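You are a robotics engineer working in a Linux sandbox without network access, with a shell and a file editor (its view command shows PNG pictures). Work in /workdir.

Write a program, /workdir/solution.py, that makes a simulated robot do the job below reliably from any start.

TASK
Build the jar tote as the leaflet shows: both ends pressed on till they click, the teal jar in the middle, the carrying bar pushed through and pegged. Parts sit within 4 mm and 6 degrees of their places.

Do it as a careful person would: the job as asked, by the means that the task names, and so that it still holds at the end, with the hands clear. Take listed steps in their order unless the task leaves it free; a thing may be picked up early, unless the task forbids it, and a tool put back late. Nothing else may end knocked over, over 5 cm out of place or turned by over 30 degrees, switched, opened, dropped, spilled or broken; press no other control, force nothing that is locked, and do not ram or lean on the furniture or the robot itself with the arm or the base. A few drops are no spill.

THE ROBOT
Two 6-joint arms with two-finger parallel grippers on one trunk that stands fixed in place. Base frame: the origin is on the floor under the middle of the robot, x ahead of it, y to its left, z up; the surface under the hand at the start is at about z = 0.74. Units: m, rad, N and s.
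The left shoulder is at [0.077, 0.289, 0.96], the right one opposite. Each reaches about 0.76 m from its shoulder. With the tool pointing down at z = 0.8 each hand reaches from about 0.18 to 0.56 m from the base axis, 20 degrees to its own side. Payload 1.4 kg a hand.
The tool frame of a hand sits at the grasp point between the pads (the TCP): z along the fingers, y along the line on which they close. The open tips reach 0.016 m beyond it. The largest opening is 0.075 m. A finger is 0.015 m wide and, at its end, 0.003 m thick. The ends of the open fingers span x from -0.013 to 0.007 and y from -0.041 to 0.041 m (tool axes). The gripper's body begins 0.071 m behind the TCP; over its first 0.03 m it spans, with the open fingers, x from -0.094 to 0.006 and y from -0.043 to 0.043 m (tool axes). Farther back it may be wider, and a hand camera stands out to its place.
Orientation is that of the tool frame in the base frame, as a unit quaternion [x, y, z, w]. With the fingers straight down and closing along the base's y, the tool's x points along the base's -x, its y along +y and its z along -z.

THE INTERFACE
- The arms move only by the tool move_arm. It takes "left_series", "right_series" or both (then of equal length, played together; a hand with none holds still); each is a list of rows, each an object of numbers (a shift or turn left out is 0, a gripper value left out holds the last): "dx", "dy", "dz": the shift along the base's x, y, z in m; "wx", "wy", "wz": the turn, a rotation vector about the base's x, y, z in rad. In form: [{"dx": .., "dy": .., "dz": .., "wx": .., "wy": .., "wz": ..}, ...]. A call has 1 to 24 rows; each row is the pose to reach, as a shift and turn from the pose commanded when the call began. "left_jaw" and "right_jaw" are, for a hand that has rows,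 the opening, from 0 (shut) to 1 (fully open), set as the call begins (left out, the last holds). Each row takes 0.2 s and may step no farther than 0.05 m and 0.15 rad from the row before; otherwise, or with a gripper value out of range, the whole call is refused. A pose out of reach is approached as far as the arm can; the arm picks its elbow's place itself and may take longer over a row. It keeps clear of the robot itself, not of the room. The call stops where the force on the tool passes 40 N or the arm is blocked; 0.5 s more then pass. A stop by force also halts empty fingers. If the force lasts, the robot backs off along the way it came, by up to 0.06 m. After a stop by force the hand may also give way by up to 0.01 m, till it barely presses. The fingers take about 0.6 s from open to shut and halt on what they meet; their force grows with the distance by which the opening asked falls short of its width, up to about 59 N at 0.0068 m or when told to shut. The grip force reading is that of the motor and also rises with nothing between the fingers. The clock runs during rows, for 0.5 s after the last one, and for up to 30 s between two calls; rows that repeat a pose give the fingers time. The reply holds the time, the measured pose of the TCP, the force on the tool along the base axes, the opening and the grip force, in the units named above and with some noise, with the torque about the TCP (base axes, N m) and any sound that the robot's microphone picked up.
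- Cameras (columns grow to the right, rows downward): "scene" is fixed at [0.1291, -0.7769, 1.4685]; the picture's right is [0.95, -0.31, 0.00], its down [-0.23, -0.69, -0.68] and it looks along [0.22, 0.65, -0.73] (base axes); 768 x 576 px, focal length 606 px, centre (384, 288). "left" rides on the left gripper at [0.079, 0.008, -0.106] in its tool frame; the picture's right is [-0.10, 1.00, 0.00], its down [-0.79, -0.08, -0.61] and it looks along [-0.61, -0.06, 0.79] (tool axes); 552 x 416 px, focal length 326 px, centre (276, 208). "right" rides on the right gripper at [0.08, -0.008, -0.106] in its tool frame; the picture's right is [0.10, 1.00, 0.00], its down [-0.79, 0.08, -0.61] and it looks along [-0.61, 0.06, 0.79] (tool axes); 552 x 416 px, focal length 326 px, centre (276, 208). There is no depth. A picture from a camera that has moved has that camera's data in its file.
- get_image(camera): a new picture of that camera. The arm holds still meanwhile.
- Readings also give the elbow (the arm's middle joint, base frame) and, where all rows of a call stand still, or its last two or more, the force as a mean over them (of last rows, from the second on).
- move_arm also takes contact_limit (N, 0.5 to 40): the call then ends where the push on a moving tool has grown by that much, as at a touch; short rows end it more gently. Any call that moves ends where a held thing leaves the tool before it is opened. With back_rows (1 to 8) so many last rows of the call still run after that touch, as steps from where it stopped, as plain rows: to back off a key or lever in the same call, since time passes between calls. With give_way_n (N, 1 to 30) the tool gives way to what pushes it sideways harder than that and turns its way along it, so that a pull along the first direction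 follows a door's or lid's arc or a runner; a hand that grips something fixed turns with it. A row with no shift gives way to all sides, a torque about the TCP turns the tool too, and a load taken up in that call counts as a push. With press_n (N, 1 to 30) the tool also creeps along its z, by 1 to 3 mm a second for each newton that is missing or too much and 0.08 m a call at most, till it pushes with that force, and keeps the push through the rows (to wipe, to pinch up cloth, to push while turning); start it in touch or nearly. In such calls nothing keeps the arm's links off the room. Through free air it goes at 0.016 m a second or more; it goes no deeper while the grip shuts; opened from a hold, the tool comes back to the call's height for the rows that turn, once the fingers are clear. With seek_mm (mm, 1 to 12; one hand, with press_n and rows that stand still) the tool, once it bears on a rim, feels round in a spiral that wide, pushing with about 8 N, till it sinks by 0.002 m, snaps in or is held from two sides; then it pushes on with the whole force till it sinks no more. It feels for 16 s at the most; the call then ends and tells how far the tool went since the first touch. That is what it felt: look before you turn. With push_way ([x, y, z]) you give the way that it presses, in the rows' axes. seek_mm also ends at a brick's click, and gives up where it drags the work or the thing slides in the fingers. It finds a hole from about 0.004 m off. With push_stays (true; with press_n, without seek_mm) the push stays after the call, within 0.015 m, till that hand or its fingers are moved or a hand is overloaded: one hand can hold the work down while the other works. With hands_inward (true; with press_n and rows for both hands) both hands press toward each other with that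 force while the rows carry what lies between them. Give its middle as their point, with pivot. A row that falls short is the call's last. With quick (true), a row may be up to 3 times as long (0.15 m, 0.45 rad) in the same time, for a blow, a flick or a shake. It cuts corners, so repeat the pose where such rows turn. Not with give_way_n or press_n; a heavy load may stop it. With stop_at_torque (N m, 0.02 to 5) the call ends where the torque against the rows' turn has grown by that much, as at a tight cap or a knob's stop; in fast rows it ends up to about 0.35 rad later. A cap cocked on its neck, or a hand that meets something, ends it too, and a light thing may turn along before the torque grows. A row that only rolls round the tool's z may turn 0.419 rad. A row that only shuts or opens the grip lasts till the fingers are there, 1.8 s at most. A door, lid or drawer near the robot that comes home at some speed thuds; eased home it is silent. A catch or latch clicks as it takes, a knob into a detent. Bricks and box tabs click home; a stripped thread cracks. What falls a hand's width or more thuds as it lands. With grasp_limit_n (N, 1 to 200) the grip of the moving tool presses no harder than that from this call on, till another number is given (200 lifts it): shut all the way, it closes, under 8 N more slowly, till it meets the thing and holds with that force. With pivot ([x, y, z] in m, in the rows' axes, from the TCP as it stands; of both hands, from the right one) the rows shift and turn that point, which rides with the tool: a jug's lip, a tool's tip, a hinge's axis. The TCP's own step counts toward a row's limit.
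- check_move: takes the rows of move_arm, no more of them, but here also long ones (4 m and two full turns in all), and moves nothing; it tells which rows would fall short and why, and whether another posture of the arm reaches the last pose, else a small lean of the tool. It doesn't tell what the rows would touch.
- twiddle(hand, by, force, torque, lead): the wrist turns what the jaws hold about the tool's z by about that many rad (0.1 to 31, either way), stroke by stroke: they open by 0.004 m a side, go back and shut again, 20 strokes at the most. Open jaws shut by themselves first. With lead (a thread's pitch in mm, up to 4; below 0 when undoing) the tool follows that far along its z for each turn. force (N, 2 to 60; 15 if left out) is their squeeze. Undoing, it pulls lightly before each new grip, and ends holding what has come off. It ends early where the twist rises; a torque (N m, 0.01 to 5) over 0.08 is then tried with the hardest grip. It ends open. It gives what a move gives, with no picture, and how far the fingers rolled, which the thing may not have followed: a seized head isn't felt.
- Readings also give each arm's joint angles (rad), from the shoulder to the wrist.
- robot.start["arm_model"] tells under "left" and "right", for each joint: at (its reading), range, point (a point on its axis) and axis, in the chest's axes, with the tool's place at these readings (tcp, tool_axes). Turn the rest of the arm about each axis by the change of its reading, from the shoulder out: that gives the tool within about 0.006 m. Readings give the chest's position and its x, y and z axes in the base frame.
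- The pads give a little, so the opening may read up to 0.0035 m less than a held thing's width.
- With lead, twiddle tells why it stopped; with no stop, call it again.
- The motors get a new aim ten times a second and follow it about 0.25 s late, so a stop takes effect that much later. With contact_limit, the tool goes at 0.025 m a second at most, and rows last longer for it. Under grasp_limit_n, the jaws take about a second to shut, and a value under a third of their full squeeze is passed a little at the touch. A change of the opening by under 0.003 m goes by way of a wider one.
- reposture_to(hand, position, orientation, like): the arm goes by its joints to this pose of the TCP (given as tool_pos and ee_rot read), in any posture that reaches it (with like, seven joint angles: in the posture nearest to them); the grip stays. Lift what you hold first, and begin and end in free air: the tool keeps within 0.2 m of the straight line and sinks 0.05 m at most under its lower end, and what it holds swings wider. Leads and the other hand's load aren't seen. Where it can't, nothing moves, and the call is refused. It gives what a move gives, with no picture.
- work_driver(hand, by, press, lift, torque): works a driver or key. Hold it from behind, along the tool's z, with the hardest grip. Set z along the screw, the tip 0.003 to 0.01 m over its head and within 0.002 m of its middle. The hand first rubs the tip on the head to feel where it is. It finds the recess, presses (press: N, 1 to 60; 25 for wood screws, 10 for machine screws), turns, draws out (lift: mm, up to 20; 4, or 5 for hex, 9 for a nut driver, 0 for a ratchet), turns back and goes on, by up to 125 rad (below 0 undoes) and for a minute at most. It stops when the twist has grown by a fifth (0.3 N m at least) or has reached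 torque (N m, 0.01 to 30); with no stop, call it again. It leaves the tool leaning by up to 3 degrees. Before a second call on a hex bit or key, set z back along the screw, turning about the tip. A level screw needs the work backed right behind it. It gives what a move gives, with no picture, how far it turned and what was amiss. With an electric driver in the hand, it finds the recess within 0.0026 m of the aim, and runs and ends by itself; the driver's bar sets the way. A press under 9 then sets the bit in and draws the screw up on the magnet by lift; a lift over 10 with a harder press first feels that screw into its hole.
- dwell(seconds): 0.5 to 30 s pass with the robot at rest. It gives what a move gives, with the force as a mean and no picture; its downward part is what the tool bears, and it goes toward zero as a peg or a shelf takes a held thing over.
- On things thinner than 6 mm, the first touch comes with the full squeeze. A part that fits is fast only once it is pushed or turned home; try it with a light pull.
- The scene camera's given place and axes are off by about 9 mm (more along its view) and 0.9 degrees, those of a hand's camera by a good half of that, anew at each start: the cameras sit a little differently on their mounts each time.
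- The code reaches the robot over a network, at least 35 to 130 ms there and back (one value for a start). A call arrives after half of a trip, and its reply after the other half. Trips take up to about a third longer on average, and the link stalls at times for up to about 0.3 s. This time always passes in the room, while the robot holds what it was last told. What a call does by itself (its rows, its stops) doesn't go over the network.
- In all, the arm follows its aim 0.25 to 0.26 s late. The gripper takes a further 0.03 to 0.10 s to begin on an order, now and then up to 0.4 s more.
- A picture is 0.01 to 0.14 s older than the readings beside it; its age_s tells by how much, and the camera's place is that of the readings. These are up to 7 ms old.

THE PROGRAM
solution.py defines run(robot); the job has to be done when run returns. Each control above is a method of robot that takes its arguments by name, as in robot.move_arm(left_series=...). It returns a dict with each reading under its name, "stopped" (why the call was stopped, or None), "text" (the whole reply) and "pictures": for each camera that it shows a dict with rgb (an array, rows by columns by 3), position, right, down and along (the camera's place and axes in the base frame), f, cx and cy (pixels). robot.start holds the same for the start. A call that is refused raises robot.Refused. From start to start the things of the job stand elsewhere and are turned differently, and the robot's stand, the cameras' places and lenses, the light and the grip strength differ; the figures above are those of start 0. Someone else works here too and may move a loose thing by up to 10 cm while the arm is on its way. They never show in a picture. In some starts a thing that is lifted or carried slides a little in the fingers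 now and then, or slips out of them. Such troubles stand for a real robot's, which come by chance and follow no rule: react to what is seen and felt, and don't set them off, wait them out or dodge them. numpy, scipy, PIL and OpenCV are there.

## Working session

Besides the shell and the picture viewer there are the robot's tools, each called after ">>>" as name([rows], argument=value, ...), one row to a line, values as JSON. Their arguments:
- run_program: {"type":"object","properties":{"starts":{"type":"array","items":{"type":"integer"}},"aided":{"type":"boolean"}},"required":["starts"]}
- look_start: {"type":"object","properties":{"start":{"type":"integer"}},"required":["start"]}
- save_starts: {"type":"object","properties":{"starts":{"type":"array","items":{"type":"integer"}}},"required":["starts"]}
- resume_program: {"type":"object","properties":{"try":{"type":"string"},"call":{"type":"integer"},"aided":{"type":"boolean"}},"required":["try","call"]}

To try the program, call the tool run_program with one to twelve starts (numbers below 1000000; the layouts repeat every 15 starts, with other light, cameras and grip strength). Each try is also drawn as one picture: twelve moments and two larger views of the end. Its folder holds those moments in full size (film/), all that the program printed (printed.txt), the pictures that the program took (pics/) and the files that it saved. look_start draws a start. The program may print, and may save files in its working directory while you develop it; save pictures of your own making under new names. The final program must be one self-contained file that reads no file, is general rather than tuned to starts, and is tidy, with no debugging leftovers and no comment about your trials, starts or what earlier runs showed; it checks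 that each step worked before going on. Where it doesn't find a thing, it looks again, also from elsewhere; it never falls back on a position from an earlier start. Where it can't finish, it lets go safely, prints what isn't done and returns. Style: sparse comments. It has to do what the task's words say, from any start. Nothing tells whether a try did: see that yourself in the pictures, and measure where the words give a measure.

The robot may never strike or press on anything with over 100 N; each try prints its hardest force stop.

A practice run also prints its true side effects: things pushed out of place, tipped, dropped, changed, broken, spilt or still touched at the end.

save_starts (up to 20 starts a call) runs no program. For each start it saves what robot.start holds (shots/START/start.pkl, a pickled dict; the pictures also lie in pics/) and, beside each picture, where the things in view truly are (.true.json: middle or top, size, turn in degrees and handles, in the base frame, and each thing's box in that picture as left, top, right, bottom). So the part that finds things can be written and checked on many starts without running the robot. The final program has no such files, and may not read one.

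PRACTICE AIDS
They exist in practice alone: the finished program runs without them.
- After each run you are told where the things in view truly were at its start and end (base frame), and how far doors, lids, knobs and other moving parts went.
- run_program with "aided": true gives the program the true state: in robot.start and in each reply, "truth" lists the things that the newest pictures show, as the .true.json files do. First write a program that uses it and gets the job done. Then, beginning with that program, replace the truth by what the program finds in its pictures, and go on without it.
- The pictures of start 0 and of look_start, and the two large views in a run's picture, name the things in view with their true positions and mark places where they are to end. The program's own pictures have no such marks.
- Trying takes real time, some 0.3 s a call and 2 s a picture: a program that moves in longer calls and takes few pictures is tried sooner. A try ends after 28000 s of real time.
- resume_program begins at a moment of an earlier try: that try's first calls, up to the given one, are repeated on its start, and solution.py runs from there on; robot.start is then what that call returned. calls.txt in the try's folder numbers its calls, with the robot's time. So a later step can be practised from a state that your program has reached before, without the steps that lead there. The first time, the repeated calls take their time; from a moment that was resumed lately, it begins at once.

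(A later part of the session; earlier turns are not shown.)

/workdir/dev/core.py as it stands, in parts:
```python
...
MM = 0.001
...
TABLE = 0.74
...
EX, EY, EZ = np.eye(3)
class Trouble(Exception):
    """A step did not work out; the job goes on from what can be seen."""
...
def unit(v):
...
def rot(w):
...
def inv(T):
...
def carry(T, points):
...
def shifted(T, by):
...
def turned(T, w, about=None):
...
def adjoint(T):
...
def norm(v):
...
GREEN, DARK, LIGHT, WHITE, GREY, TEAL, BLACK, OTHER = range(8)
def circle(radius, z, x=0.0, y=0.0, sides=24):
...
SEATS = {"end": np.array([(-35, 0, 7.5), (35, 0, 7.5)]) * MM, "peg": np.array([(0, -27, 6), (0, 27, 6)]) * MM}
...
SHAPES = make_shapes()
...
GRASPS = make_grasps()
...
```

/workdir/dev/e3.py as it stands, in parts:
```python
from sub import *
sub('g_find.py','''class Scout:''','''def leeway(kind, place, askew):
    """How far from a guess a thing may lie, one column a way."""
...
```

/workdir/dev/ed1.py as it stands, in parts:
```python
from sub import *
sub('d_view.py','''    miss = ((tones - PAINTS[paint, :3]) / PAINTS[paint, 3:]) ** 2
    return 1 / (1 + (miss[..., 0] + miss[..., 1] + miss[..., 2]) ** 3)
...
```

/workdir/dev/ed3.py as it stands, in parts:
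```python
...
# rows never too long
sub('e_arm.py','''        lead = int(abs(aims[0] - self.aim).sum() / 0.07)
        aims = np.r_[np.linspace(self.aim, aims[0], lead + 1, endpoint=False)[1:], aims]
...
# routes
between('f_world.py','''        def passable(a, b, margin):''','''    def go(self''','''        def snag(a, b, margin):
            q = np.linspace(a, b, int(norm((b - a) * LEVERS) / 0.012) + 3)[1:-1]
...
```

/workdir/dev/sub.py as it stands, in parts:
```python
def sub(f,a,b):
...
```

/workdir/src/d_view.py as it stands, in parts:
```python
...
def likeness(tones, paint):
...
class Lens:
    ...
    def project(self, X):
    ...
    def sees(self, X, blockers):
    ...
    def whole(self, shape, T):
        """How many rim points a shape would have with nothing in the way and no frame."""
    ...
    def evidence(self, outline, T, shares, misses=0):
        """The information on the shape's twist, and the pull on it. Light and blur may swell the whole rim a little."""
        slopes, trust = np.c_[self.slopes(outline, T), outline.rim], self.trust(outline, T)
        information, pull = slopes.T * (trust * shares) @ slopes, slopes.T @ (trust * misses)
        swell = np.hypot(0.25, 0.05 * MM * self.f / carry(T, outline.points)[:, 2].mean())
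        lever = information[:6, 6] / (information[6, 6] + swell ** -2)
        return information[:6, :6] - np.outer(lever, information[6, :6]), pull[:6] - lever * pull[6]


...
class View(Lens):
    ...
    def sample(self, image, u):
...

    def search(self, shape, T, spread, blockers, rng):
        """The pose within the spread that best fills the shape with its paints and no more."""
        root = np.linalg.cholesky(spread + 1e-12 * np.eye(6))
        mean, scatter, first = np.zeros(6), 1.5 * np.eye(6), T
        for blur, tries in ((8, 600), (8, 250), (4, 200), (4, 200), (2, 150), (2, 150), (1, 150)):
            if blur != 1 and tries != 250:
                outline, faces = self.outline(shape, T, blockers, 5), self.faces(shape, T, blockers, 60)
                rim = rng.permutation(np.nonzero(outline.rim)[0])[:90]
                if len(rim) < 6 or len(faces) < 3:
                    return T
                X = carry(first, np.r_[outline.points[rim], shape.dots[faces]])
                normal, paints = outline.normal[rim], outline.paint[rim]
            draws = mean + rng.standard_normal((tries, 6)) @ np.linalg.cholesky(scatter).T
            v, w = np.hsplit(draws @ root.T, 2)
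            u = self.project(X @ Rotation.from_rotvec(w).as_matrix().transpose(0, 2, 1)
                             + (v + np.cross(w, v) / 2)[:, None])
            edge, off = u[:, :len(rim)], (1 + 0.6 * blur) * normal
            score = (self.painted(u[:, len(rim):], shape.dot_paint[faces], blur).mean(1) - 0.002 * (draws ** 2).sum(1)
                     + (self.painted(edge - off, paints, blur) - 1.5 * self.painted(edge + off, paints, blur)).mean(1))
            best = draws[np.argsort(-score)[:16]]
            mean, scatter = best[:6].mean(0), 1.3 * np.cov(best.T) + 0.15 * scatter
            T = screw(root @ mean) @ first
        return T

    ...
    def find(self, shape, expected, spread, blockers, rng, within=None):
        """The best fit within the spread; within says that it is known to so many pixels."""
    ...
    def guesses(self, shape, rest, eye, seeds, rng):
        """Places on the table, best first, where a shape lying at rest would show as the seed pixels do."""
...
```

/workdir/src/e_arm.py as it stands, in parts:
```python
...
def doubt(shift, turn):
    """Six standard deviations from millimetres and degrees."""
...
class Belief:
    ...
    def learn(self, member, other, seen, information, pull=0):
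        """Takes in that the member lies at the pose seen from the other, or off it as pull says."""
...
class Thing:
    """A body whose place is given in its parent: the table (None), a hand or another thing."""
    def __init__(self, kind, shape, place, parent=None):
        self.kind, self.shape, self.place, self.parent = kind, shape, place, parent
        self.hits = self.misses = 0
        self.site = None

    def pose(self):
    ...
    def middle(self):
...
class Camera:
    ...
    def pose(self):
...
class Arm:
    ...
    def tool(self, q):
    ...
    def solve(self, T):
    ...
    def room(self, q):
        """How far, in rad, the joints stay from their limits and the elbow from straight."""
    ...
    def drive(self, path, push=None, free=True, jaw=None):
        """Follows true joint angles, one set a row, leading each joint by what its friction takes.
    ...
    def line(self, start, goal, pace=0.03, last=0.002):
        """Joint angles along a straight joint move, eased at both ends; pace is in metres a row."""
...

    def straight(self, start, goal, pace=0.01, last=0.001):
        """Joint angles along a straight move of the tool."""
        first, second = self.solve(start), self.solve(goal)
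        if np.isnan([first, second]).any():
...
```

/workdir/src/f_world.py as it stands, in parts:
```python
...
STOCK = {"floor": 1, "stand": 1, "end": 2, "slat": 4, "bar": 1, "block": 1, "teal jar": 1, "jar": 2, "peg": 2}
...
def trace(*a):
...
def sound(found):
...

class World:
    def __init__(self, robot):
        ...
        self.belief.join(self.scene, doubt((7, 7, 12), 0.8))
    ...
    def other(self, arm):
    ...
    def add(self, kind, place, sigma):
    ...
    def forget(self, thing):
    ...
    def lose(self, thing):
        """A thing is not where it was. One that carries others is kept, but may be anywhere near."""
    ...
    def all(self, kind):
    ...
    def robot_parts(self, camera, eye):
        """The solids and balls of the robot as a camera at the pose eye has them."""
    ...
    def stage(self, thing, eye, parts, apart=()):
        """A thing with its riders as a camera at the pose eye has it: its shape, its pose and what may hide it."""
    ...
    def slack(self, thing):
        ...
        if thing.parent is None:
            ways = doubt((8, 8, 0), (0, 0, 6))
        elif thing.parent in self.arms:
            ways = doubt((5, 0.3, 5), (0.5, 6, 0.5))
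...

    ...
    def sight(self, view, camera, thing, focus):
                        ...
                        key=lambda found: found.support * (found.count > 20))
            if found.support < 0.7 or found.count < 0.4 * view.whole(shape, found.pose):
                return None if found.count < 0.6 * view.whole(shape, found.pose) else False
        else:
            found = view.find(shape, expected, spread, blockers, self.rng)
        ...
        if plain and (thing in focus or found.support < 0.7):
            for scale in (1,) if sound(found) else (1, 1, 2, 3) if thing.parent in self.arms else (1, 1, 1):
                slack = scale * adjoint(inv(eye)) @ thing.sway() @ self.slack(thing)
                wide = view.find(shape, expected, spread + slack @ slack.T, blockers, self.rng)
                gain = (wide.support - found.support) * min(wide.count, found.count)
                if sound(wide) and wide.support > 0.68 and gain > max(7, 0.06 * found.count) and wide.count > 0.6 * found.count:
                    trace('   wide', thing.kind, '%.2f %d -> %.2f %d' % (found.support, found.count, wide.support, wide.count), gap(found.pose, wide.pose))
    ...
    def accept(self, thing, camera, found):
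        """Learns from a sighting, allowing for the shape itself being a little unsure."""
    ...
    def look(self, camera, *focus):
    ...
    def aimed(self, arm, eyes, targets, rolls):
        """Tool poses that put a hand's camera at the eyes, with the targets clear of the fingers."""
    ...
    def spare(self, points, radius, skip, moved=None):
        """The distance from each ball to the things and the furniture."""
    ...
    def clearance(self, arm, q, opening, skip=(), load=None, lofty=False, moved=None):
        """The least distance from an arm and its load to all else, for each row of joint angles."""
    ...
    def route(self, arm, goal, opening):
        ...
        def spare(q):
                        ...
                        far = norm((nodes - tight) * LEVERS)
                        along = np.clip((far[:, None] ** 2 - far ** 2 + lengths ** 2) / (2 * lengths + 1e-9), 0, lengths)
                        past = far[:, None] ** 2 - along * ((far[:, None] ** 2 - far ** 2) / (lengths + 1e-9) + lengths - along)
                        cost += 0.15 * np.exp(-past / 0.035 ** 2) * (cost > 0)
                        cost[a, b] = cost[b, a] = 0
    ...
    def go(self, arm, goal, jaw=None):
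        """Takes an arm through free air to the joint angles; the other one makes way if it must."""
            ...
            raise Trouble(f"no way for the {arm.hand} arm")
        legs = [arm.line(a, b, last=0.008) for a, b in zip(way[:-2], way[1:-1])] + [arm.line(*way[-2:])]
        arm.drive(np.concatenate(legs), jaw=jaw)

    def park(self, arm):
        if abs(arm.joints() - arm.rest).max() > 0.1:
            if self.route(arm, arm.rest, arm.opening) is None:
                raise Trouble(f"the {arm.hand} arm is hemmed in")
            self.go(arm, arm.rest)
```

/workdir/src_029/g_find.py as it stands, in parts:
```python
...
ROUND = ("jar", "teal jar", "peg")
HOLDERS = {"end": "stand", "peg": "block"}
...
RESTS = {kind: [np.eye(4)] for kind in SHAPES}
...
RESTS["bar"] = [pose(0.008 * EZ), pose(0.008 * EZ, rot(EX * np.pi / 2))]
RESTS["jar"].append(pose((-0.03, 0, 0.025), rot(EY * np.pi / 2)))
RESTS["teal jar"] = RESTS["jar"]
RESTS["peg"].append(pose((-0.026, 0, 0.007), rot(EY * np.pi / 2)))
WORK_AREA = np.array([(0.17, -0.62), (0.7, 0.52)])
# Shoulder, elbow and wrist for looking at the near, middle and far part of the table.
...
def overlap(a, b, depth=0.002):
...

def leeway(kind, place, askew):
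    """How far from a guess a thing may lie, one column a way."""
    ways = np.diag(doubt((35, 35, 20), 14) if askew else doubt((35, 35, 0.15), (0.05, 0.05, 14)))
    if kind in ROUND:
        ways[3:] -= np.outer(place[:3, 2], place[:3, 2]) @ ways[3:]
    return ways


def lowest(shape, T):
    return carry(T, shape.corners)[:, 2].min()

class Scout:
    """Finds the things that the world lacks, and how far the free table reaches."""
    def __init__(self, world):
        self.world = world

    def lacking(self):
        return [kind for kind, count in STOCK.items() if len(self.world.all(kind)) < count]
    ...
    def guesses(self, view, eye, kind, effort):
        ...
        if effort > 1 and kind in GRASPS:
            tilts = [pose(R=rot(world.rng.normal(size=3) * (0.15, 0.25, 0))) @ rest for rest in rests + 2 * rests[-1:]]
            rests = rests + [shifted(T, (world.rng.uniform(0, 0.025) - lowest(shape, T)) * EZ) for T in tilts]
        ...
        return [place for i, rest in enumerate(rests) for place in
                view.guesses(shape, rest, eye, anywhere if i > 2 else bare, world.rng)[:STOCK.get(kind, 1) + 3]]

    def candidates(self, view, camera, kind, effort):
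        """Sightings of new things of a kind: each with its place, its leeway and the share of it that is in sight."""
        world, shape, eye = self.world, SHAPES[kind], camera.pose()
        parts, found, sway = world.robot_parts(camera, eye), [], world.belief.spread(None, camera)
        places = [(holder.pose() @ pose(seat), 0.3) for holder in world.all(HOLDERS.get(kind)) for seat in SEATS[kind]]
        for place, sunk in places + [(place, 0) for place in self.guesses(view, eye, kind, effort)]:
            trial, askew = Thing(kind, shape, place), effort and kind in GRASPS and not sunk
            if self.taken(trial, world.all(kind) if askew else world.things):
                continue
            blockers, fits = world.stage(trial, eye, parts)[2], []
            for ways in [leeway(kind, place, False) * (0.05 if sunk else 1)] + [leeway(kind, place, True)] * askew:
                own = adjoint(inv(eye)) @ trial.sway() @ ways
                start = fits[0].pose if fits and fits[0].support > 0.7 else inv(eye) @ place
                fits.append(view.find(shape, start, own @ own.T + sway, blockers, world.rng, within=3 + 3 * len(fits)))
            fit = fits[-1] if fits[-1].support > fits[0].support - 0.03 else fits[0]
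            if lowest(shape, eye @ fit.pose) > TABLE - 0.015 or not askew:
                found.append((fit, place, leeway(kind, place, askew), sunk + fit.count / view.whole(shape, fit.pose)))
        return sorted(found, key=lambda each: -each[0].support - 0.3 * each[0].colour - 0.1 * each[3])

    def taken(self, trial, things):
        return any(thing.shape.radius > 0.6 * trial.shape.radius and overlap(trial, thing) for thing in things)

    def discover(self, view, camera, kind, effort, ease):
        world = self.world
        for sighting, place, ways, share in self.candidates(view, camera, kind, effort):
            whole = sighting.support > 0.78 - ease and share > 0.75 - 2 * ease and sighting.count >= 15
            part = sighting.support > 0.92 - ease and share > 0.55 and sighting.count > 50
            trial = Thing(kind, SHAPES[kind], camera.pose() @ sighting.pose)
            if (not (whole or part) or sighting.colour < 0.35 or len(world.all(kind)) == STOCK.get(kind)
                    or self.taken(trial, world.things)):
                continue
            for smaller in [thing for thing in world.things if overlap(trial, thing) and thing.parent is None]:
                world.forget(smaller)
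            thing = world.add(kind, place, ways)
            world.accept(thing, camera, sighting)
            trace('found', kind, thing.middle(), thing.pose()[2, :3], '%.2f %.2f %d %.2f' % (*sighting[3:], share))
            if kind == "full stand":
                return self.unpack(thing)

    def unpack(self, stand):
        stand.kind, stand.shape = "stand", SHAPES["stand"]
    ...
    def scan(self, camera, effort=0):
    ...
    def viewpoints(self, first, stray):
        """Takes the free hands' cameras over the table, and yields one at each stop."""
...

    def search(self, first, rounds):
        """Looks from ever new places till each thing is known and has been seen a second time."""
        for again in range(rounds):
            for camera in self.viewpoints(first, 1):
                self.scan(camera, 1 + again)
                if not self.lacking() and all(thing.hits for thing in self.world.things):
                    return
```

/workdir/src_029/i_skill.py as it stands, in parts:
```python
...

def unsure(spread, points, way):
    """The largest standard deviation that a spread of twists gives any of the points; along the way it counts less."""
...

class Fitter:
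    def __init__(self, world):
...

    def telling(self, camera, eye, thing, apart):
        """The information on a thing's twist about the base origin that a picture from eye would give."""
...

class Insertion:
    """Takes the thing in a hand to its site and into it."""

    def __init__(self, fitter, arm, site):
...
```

```bash
cd /workdir/dev; . ./env.sh; cat > ed4.py <<'E'
from sub import *
sub('f_world.py','''                        along = np.clip((far[:, None] ** 2 - far ** 2 + lengths ** 2) / (2 * lengths + 1e-9), 0, lengths)
                        past = far[:, None] ** 2 - along * ((far[:, None] ** 2 - far ** 2) / (lengths + 1e-9) + lengths - along)
''','''                        foot = (far[:, None] ** 2 - far ** 2 + lengths ** 2) / (2 * lengths + 1e-9)
                        past = far[:, None] ** 2 - foot ** 2 + (foot - np.clip(foot, 0, lengths)) ** 2
''')
# looking from a chosen place moves to World
s=open('/workdir/src/i_skill.py').read()
i=s.index('    def telling('); j=s.index('\n\nclass Insertion')
s=s[:i].rstrip()+'\n'+s[j:]
i=s.index('def unsure('); j=s.index('class Fitter'); unsure=s[i:j]; s=s[:i]+s[j:]
open('/workdir/src/i_skill.py','w').write(s)
sub('f_world.py','class World:',unsure+'class World:')
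sub('f_world.py','''    def park(self, arm):
        if abs(arm.joints() - arm.rest).max() > 0.1:
            if self.route(arm, arm.rest, arm.opening) is None:
                raise Trouble(f"the {arm.hand} arm is hemmed in")
            self.go(arm, arm.rest)
''','''    def park(self, arm):
        if abs(arm.joints() - arm.rest).max() > 0.1 and not (arm.held and arm.held.site):
            way = self.route(arm, arm.rest, arm.opening)
            if way is None:
                raise Trouble(f"the {arm.hand} arm is hemmed in")
            arm.follow(way)

    def telling(self, camera, eye, thing, apart):
        """The information on a thing's twist about the base origin that a picture from eye would give."""
        parts, lens = self.robot_parts(camera, eye), camera.lens
        shape, T, blockers = self.stage(thing, eye, parts, apart)
        outline = lens.outline(shape, T, blockers)
        if outline.rim.sum() < 20:
            return np.zeros((6, 6))
        # A dark rim does not show against dark things behind it.
        dark = [(other.shape, inv(eye) @ other.pose(), 0) for other in self.all("floor") + self.all("bar") if other is not thing]
        shows = (outline.paint != DARK) | ~outline.rim
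        beyond = 3 * (carry(T, outline.points) + np.pad(outline.normal, ((0, 0), (0, 1))) * MM)
        shows[~shows] = lens.sees(beyond[~shows], (parts[0] + dark, parts[1]))
        back = adjoint(inv(eye))
        return back.T @ lens.evidence(outline, T, shows)[0] @ back * shows.mean()

    def watch(self, watcher, thing, base, points, way, sweep, nearest=0.1):
        """Takes a free hand's camera to where it best tells how a thing lies to a base, clear of the other's sweep."""
        arm, rng, count = self.other(watcher), self.rng, 3000
        turn, rise, far, roll = rng.uniform((-np.pi, 0.1, 0.11, -2.5), (np.pi, 1.2, 0.33, 2.5), (count, 4)).T
        targets = rng.dirichlet(np.ones(len(points)), count) @ points
        eyes = targets + far[:, None] * np.c_[np.cos(turn) * np.cos(rise), np.sin(turn) * np.cos(rise), np.sin(rise)]
        q = watcher.solve(self.aimed(watcher, eyes, targets + rng.normal(size=(count, 3)) * 0.12 * far[:, None], roll))
        q = q[(watcher.room(q) > 0.08) & (cdist(eyes, points).min(1) > nearest)][:400]
        for joints in sweep:
            if len(q):
                q = q[self.clearance(watcher, q, watcher.opening, lofty=True, moved={arm: joints}) > 0.018]
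        H = self.belief.sway(thing) - self.belief.sway(base)
        around = adjoint(pose(points.mean(0)))
        spread = H @ self.belief.P @ H.T + (around * doubt(0.6, 0.2) ** 2) @ around.T
        loose = np.linalg.inv((around * doubt(3, 0.5) ** 2) @ around.T)
        scores = []
        for T in watcher.tool(q[:50]):
            held, fixed = (self.telling(watcher.camera, T @ watcher.camera.place, each, [thing]) for each in (thing, base))
            between = held @ np.linalg.solve(held + fixed + loose, fixed + loose)
            scores.append(unsure(np.linalg.solve(np.eye(6) + spread @ between, spread), points, way))
        trace('watch', len(q), np.sort(scores)[:4] / MM)
        for best in np.argsort(scores)[:3]:
            route = self.route(watcher, q[best], watcher.opening)
            if route is not None:
                watcher.follow(route)
                return watcher.camera
        return None

    def examine(self, watcher, thing, *others):
        """Looks at a thing, and at others that show, from where it is best seen."""
        floor, = self.all("floor")
        points = carry(thing.pose(), thing.shape.probes[:2])
        self.watch(watcher, thing, floor, points, 0 * EZ, [self.other(watcher).joints()], 0.17)
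        return thing in self.look(watcher.camera, thing, floor, *others)
''')
sub('f_world.py','''        legs = [arm.line(a, b, last=0.008) for a, b in zip(way[:-2], way[1:-1])] + [arm.line(*way[-2:])]
        arm.drive(np.concatenate(legs), jaw=jaw)
''','''        arm.follow(way, jaw)
''')
sub('e_arm.py','''    def straight(self, start''','''    def follow(self, way, jaw=None):
        legs = [self.line(a, b, last=0.008) for a, b in zip(way[:-2], way[1:-1])] + [self.line(*way[-2:])]
        self.drive(np.concatenate(legs), jaw=jaw)

    def straight(self, start''')
sub('d_view.py','''slopes.T @ (trust * misses)''','''slopes.T @ (trust * misses)''')

# sightings
sub('f_world.py','''            if found.support < 0.7 or found.count < 0.4 * view.whole(shape, found.pose):
                return None if found.count < 0.6 * view.whole(shape, found.pose) else False
''','''            share = found.count / view.whole(shape, found.pose)
            if found.support < 0.7 or (share < 0.4 and not (thing in focus and found.support > 0.85 and found.count > 50)):
                return None if share < 0.6 else False
''')
sub('f_world.py','''            for scale in (1,) if sound(found) else (1, 1, 2, 3) if thing.parent in self.arms else (1, 1, 1):
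''','''            own = thing.parent is not None and thing.parent is camera.parent
            least = 0.8 if thing.parent in self.arms and not own else 0.68
            for scale in (1,) if sound(found) else (1, 1, 2, 3) if own else (1, 1, 1):
''')
sub('f_world.py','''wide.support > 0.68 and gain''','''wide.support > least and gain''')
sub('f_world.py','''            ways = doubt((8, 8, 0), (0, 0, 6))
''','''            ways = doubt((8, 8, 5 * thing.askew), (5 * thing.askew, 5 * thing.askew, 6))
''')
sub('e_arm.py','''        self.site = None
''','''        self.site, self.askew = None, False
''')

# scouting
sub('g_find.py','''RESTS["jar"].append(pose((-0.03, 0, 0.025), rot(EY * np.pi / 2)))
RESTS["teal jar"] = RESTS["jar"]
RESTS["peg"].append(pose((-0.026, 0, 0.007), rot(EY * np.pi / 2)))
''','''RESTS["jar"] += [pose((-0.03, 0, 0.025), rot(EY * np.pi / 2)), pose(0.06 * EZ, rot(EY * np.pi))]
RESTS["teal jar"] = RESTS["jar"]
RESTS["peg"] += [pose((-0.026, 0, 0.007), rot(EY * np.pi / 2)), pose(0.0522 * EZ, rot(EY * np.pi))]
''')
between('g_find.py','def leeway(','def lowest(','''def leeway(kind, place, askew):
    """How far from a guess a thing may lie, one column a way; askew is 0 for one that lies flat, and up to 1."""
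    ways = np.diag(doubt((35, 35, 0.15 + 20 * askew), (0.05 + 14 * askew, 0.05 + 14 * askew, 14)))
    if kind in ROUND:
        ways[3:] -= np.outer(place[:3, 2], place[:3, 2]) @ ways[3:]
    return ways


''')
sub('g_find.py','''class Scout:''','''def levelled(thing):
    """The nearest pose in which a thing rests flat on the table."""
    T = thing.pose()
    up = T[2, :3]
    faces = [EZ * np.sign(up[2]), unit(up * (1, 1, 0))] if thing.kind in ROUND else np.diag(np.sign(up))
    T = turned(T, np.cross(T[:3, :3] @ max(faces, key=up.dot), EZ), thing.middle())
    return shifted(T, (TABLE - lowest(thing.shape, T)) * EZ)


class Scout:''')
sub('g_find.py','''        self.world = world

    def lacking''','''        self.world, self.mirages = world, []

    def lacking''')
sub('g_find.py','''for rest in rests + 2 * rests[-1:]]''','''for rest in rests[:2] + 2 * rests[:2][-1:]]''')
sub('g_find.py','''anywhere if i > 2 else bare''','''anywhere if i > 3 else bare''')
between('g_find.py','    def candidates(','    def unpack(','''    def candidates(self, view, camera, kind, effort):
        """Sightings of new things of a kind, the best first; each with its merit, its guess and how askew it may be."""
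        world, shape, eye = self.world, SHAPES[kind], camera.pose()
        parts, found, sway = world.robot_parts(camera, eye), [], world.belief.spread(None, camera)
        places = [(holder.pose() @ pose(seat), True) for holder in world.all(HOLDERS.get(kind)) for seat in SEATS[kind]]
        for place, sunk in places + [(place, False) for place in self.guesses(view, eye, kind, effort)]:
            trial = Thing(kind, shape, place)
            leaning = kind in GRASPS and not sunk and (effort > 1 or (effort and self.crowded(trial)))
            if self.taken(trial, world.all(kind) if leaning else world.things):
                continue
            blockers, fits = world.stage(trial, eye, parts)[2], []
            for askew in range(1 + leaning):
                own = adjoint(inv(eye)) @ trial.sway() @ leeway(kind, place, askew) * (0.05 if sunk else 1)
                start = fits[0].pose if fits and fits[0].support > 0.7 else inv(eye) @ place
                fits.append(view.find(shape, start, own @ own.T + sway, blockers, world.rng, within=3 + 3 * askew))
            askew = 1 if fits[-1].support > fits[0].support + 0.04 else 0.25 * leaning
            fit = fits[askew == 1]
            trial.place, share = eye @ fit.pose, fit.count / view.whole(shape, fit.pose) + 0.3 * sunk
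            merit = max(min(fit.support - 0.78, (share - 0.75) / 2) * (fit.count >= 15 or np.nan),
                        fit.support - 0.92 if share > 0.55 and fit.count > 50 else -1)
            merit -= 0.1 * any(norm(trial.middle() - spot) < 0.025 for name, spot in self.mirages if name == kind)
            if (merit > -0.15 and fit.colour > 0.35 and (lowest(shape, trial.place) > TABLE - 0.015 or not leaning)
                    and self.on_table(view, eye, trial, blockers)):
                found.append((merit, fit, place, askew))
        return sorted(found, key=lambda each: -each[1].support - 0.3 * each[1].colour - 0.2 * each[0])

    def crowded(self, trial):
        return self.world.spare(carry(trial.pose(), trial.shape.probes), np.zeros(48), [trial]).min() < 0.02

    def taken(self, trial, things):
        return any(thing.shape.radius > 0.6 * trial.shape.radius and overlap(trial, thing) for thing in things)

    def on_table(self, view, eye, trial, blockers):
        """Whether the table shows round a thing's foot, as it does not round one drawn on the leaflet."""
        ring = carry(trial.pose(), trial.shape.probes) + circle(0.012, 0, sides=48)
        X = carry(inv(eye), ring * (1, 1, 0) + TABLE * EZ)
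        X = X[view.sees(X, (blockers[0] + [(trial.shape, inv(eye) @ trial.pose(), MM)], blockers[1]))]
        return len(X) < 8 or likeness(view.sample(view.tones, view.project(X)), GREEN).mean() > 0.3

    def discover(self, view, camera, kind, effort, ease):
        world = self.world
        for merit, sighting, place, askew in self.candidates(view, camera, kind, effort):
            trial = Thing(kind, SHAPES[kind], camera.pose() @ sighting.pose)
            if merit < -ease or len(world.all(kind)) == STOCK.get(kind) or self.taken(trial, world.things):
                continue
            for smaller in [thing for thing in world.things if overlap(trial, thing) and thing.parent is None]:
                world.forget(smaller)
            thing = world.add(kind, place, leeway(kind, place, askew))
            thing.askew = askew > 0
            world.accept(thing, camera, sighting)
            trace('found', kind, thing.middle(), thing.pose()[2, :3], '%.2f %.2f %d merit %.2f' % (*sighting[3:], merit), askew)
            if kind == "full stand":
                return self.unpack(thing)

    def verify(self, thing):
        """Looks at a thing from close by, and from other sides till it is clear how it lies, or that it is not there."""
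        world, seen = self.world, 0
        floor, = world.all("floor")
        free = [arm for arm in world.arms if arm.held is None]
        watcher = min(free, key=lambda arm: norm(arm.chain.points[0] - thing.middle()))
        world.park(world.other(watcher))
        for _ in range(3):
            seen += world.examine(watcher, thing)
            vague = unsure(world.belief.spread(thing, floor), carry(inv(floor.pose()) @ thing.pose(), thing.shape.probes[:2]), 0 * EZ)
            if thing.misses > seen or (seen > thing.askew and vague < 0.003):
                break
        trace('verified', thing.kind, seen, thing.misses, vague / MM, thing.middle(), thing.pose()[2, :3])
        if thing.misses > seen:
            self.mirages.append((thing.kind, thing.middle()))
            return world.lose(thing)
        thing.hits += 1
        if thing.askew:
            self.level(thing)

    def level(self, thing):
        """A thing that is seen to lie nearly flat on the table does so exactly."""
        flat_pose, probes = levelled(thing), thing.shape.probes
        off = (carry(thing.pose(), probes) - carry(flat_pose, probes))[:, 2]
        if off.max() < 0.004 or not self.crowded(thing):
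            there = adjoint(pose(-thing.middle()))
            information = there.T @ np.diag(np.array([0, 0, 1, 1, 1, 0]) / doubt(0.2, 0.1) ** 2) @ there
            self.world.belief.learn(thing, None, flat_pose, information)
            thing.askew = False

''')
between('g_find.py','    def search(','','''    def search(self, first, rounds):
        """Looks from ever new places till each thing is known and has been seen again."""
        world = self.world
        for again in range(rounds):
            for camera in self.viewpoints(first, 1):
                self.scan(camera, 1 + again)
                self.verify_new()
                if not self.lacking() and all(thing.hits for thing in world.things):
                    return

    def verify_new(self):
        world = self.world
        for thing in [thing for thing in world.things if not thing.hits and thing.kind in GRASPS]:
            if thing in world.things and thing.parent is None and any(floor.hits for floor in world.all("floor")):
                self.verify(thing)
''')
E
python ed4.py; grep -n "def between" -A8 ../src/e_arm.py; grep -n "def learn" -A18 ../src/e_arm.py
```

```text
41:    def between(self, member, other):
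42-        """How the errors twist a member as the other one has it."""
43-        return adjoint(inv(other.pose())) @ (self.sway(member) - self.sway(other))
44-
45-    def spread(self, member, other):
46-        H = self.between(member, other)
47-        return H @ self.P @ H.T
48-
49-    def learn(self, member, other, seen, information, pull=0):
49:    def learn(self, member, other, seen, information, pull=0):
50-        """Takes in that the member lies at the pose seen from the other, or off it as pull says."""
51-        total = np.zeros(len(self.P))
52-        for _ in range(3):
53-            H = self.between(member, other)
54-            miss = unscrew(seen @ inv(member.pose()) @ other.pose())
55-            gain = self.P @ H.T @ np.linalg.inv(np.eye(6) + information @ H @ self.P @ H.T)
56-            step = gain @ (information @ (miss + H @ total) + pull) - total
57-            total += step
58-            for each in self.members:
59-                each.correct(step[each.slot])
60-            if abs(step).max() < 0.004:
61-                break
62-        self.P -= gain @ information @ H @ self.P
63-        self.P = (self.P + self.P.T) / 2
64-
65-    def attach(self, thing, parent):
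66-        twist, T = self.sway(thing) - self.sway(parent), thing.pose()
67-        thing.parent, thing.place = parent, T if parent is None else inv(parent.pose()) @ T
```

```bash
cd /workdir; ls; wc -l src/*.py; ls dev; cat src/a_math.py
```

```text
dev
pics
runs
shots
solution.py
src
src_029
start0
   116 src/a_math.py
    84 src/b_chain.py
   225 src/c_shapes.py
   307 src/d_view.py
   316 src/e_arm.py
   392 src/f_world.py
   233 src/g_find.py
   305 src/h_grasp.py
   274 src/i_skill.py
   191 src/j_job.py
  2443 total
G.json
__pycache__
a_small.py
ba.py
ba2.py
base0.py
build.py
cache
cal.py
cal0.pkl
cal13.pkl
col.pkl
col.py
col2.py
core.py
d1.py
d2.py
d3.py
d4.py
d5.py
d6.py
drv.py
dv.py
e1.py
e2.py
e3.py
ed1.py
ed2.py
ed3.py
ed4.py
env.sh
explib.py
feas.py
feas2.py
feas3.py
fing.py
fing2.py
fit0.pkl
fit0.py
fit1.pkl
footer.py
fr.py
fr2.py
fr3.py
harness.py
key.sh
kin0.py
looks.py
m1.png
m2.png
mont.py
o0.txt
o13.txt
plot.py
rec.py
refit.py
resume.txt
setg.py
shape0.py
show.py
startcams.pkl
stiff.py
sub.py
t1.py
t10.py
t11.py
t12.py
t13.py
t14.py
t15.py
t16.py
t2.py
t3.py
t4.py
t5.py
t6.py
t7.py
t8.py
t9.py
t_bar.py
t_c.py
t_c2.py
t_h.py
t_h2.py
t_miss.py
t_p.py
t_pass.py
t_q.py
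t_route.py
t_self.py
t_self2.py
t_tone.py
tones.pkl
tri.py
truth.py
x_end.py
x_main.py
x_press.py
x_self.py
x_small.py
x_stroke.py
x_survey.py
zoom.py
"""Builds the jar tote: ends, slats, jars, carrying bar and pegs, each steered by the cameras."""
import functools
import itertools
from collections import namedtuple

import cv2
import numpy as np
from scipy.sparse.csgraph import dijkstra
from scipy.spatial import ConvexHull, KDTree
from scipy.spatial.distance import cdist
from scipy.spatial.transform import Rotation

MM = 0.001
DEG = np.pi / 180
TABLE = 0.74
HANDS = ("left", "right")
EX, EY, EZ = np.eye(3)


class Trouble(Exception):
    """A step did not work out; the job goes on from what can be seen."""


# ---------------------------------------------------------------- poses

def unit(v):
    v = np.asarray(v, float)
    return v / np.maximum(np.linalg.norm(v, axis=-1, keepdims=True), 1e-12)


def skew(v):
    return np.array([[0, -v[2], v[1]], [v[2], 0, -v[0]], [-v[1], v[0], 0]])


def rot(w):
    angle = float(np.sqrt(np.dot(w, w)))
    if angle < 1e-9:
        return np.eye(3) + skew(w)
    k = skew(w) / angle
    return np.eye(3) + np.sin(angle) * k + (1 - np.cos(angle)) * k @ k


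def rotvec(R):
    v = 0.5 * np.array([R[2, 1] - R[1, 2], R[0, 2] - R[2, 0], R[1, 0] - R[0, 1]])
    sine, cosine = np.sqrt(v @ v), 0.5 * (R[0, 0] + R[1, 1] + R[2, 2] - 1)
    if cosine < -0.95:
        return Rotation.from_matrix(R).as_rotvec()
    return v if sine < 1e-9 else v * np.arctan2(sine, cosine) / sine


def pose(p=(0, 0, 0), R=None):
    T = np.eye(4)
    T[:3, 3] = p
    if R is not None:
        T[:3, :3] = R
    return T


def flat(x, y, z, yaw):
    return pose((x, y, z), rot(EZ * yaw))


def inv(T):
    return pose(-T[:3, :3].T @ T[:3, 3], T[:3, :3].T)


def carry(T, points):
    return np.asarray(points) @ T[:3, :3].T + T[:3, 3]


def screw(twist):
    return pose(twist[:3] + skew(twist[3:]) @ twist[:3] / 2, rot(twist[3:]))


def unscrew(T):
    w = rotvec(T[:3, :3])
    return np.concatenate([np.linalg.solve(np.eye(3) + skew(w) / 2, T[:3, 3]), w])


def shifted(T, by):
    return pose(T[:3, 3] + by, T[:3, :3])


def turned(T, w, about=None):
    about = T[:3, 3] if about is None else about
    R = rot(w)
    return pose(about + R @ (T[:3, 3] - about), R @ T[:3, :3])


def gap(A, B):
    """Shift and turn from pose A to pose B, along the axes of their common frame."""
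    return np.concatenate([B[:3, 3] - A[:3, 3], rotvec(B[:3, :3] @ A[:3, :3].T)])


def stepped(T, step):
    return pose(T[:3, 3] + step[:3], rot(step[3:]) @ T[:3, :3])


def adjoint(T):
    A = np.zeros((6, 6))
    A[:3, :3] = A[3:, 3:] = T[:3, :3]
    A[:3, 3:] = skew(T[:3, 3]) @ T[:3, :3]
    return A


def yaw_of(v):
    return np.arctan2(v[1], v[0])


def wrap(angle, period=2 * np.pi):
    return (angle + period / 2) % period - period / 2


def norm(v):
    return np.linalg.norm(v, axis=-1)
```

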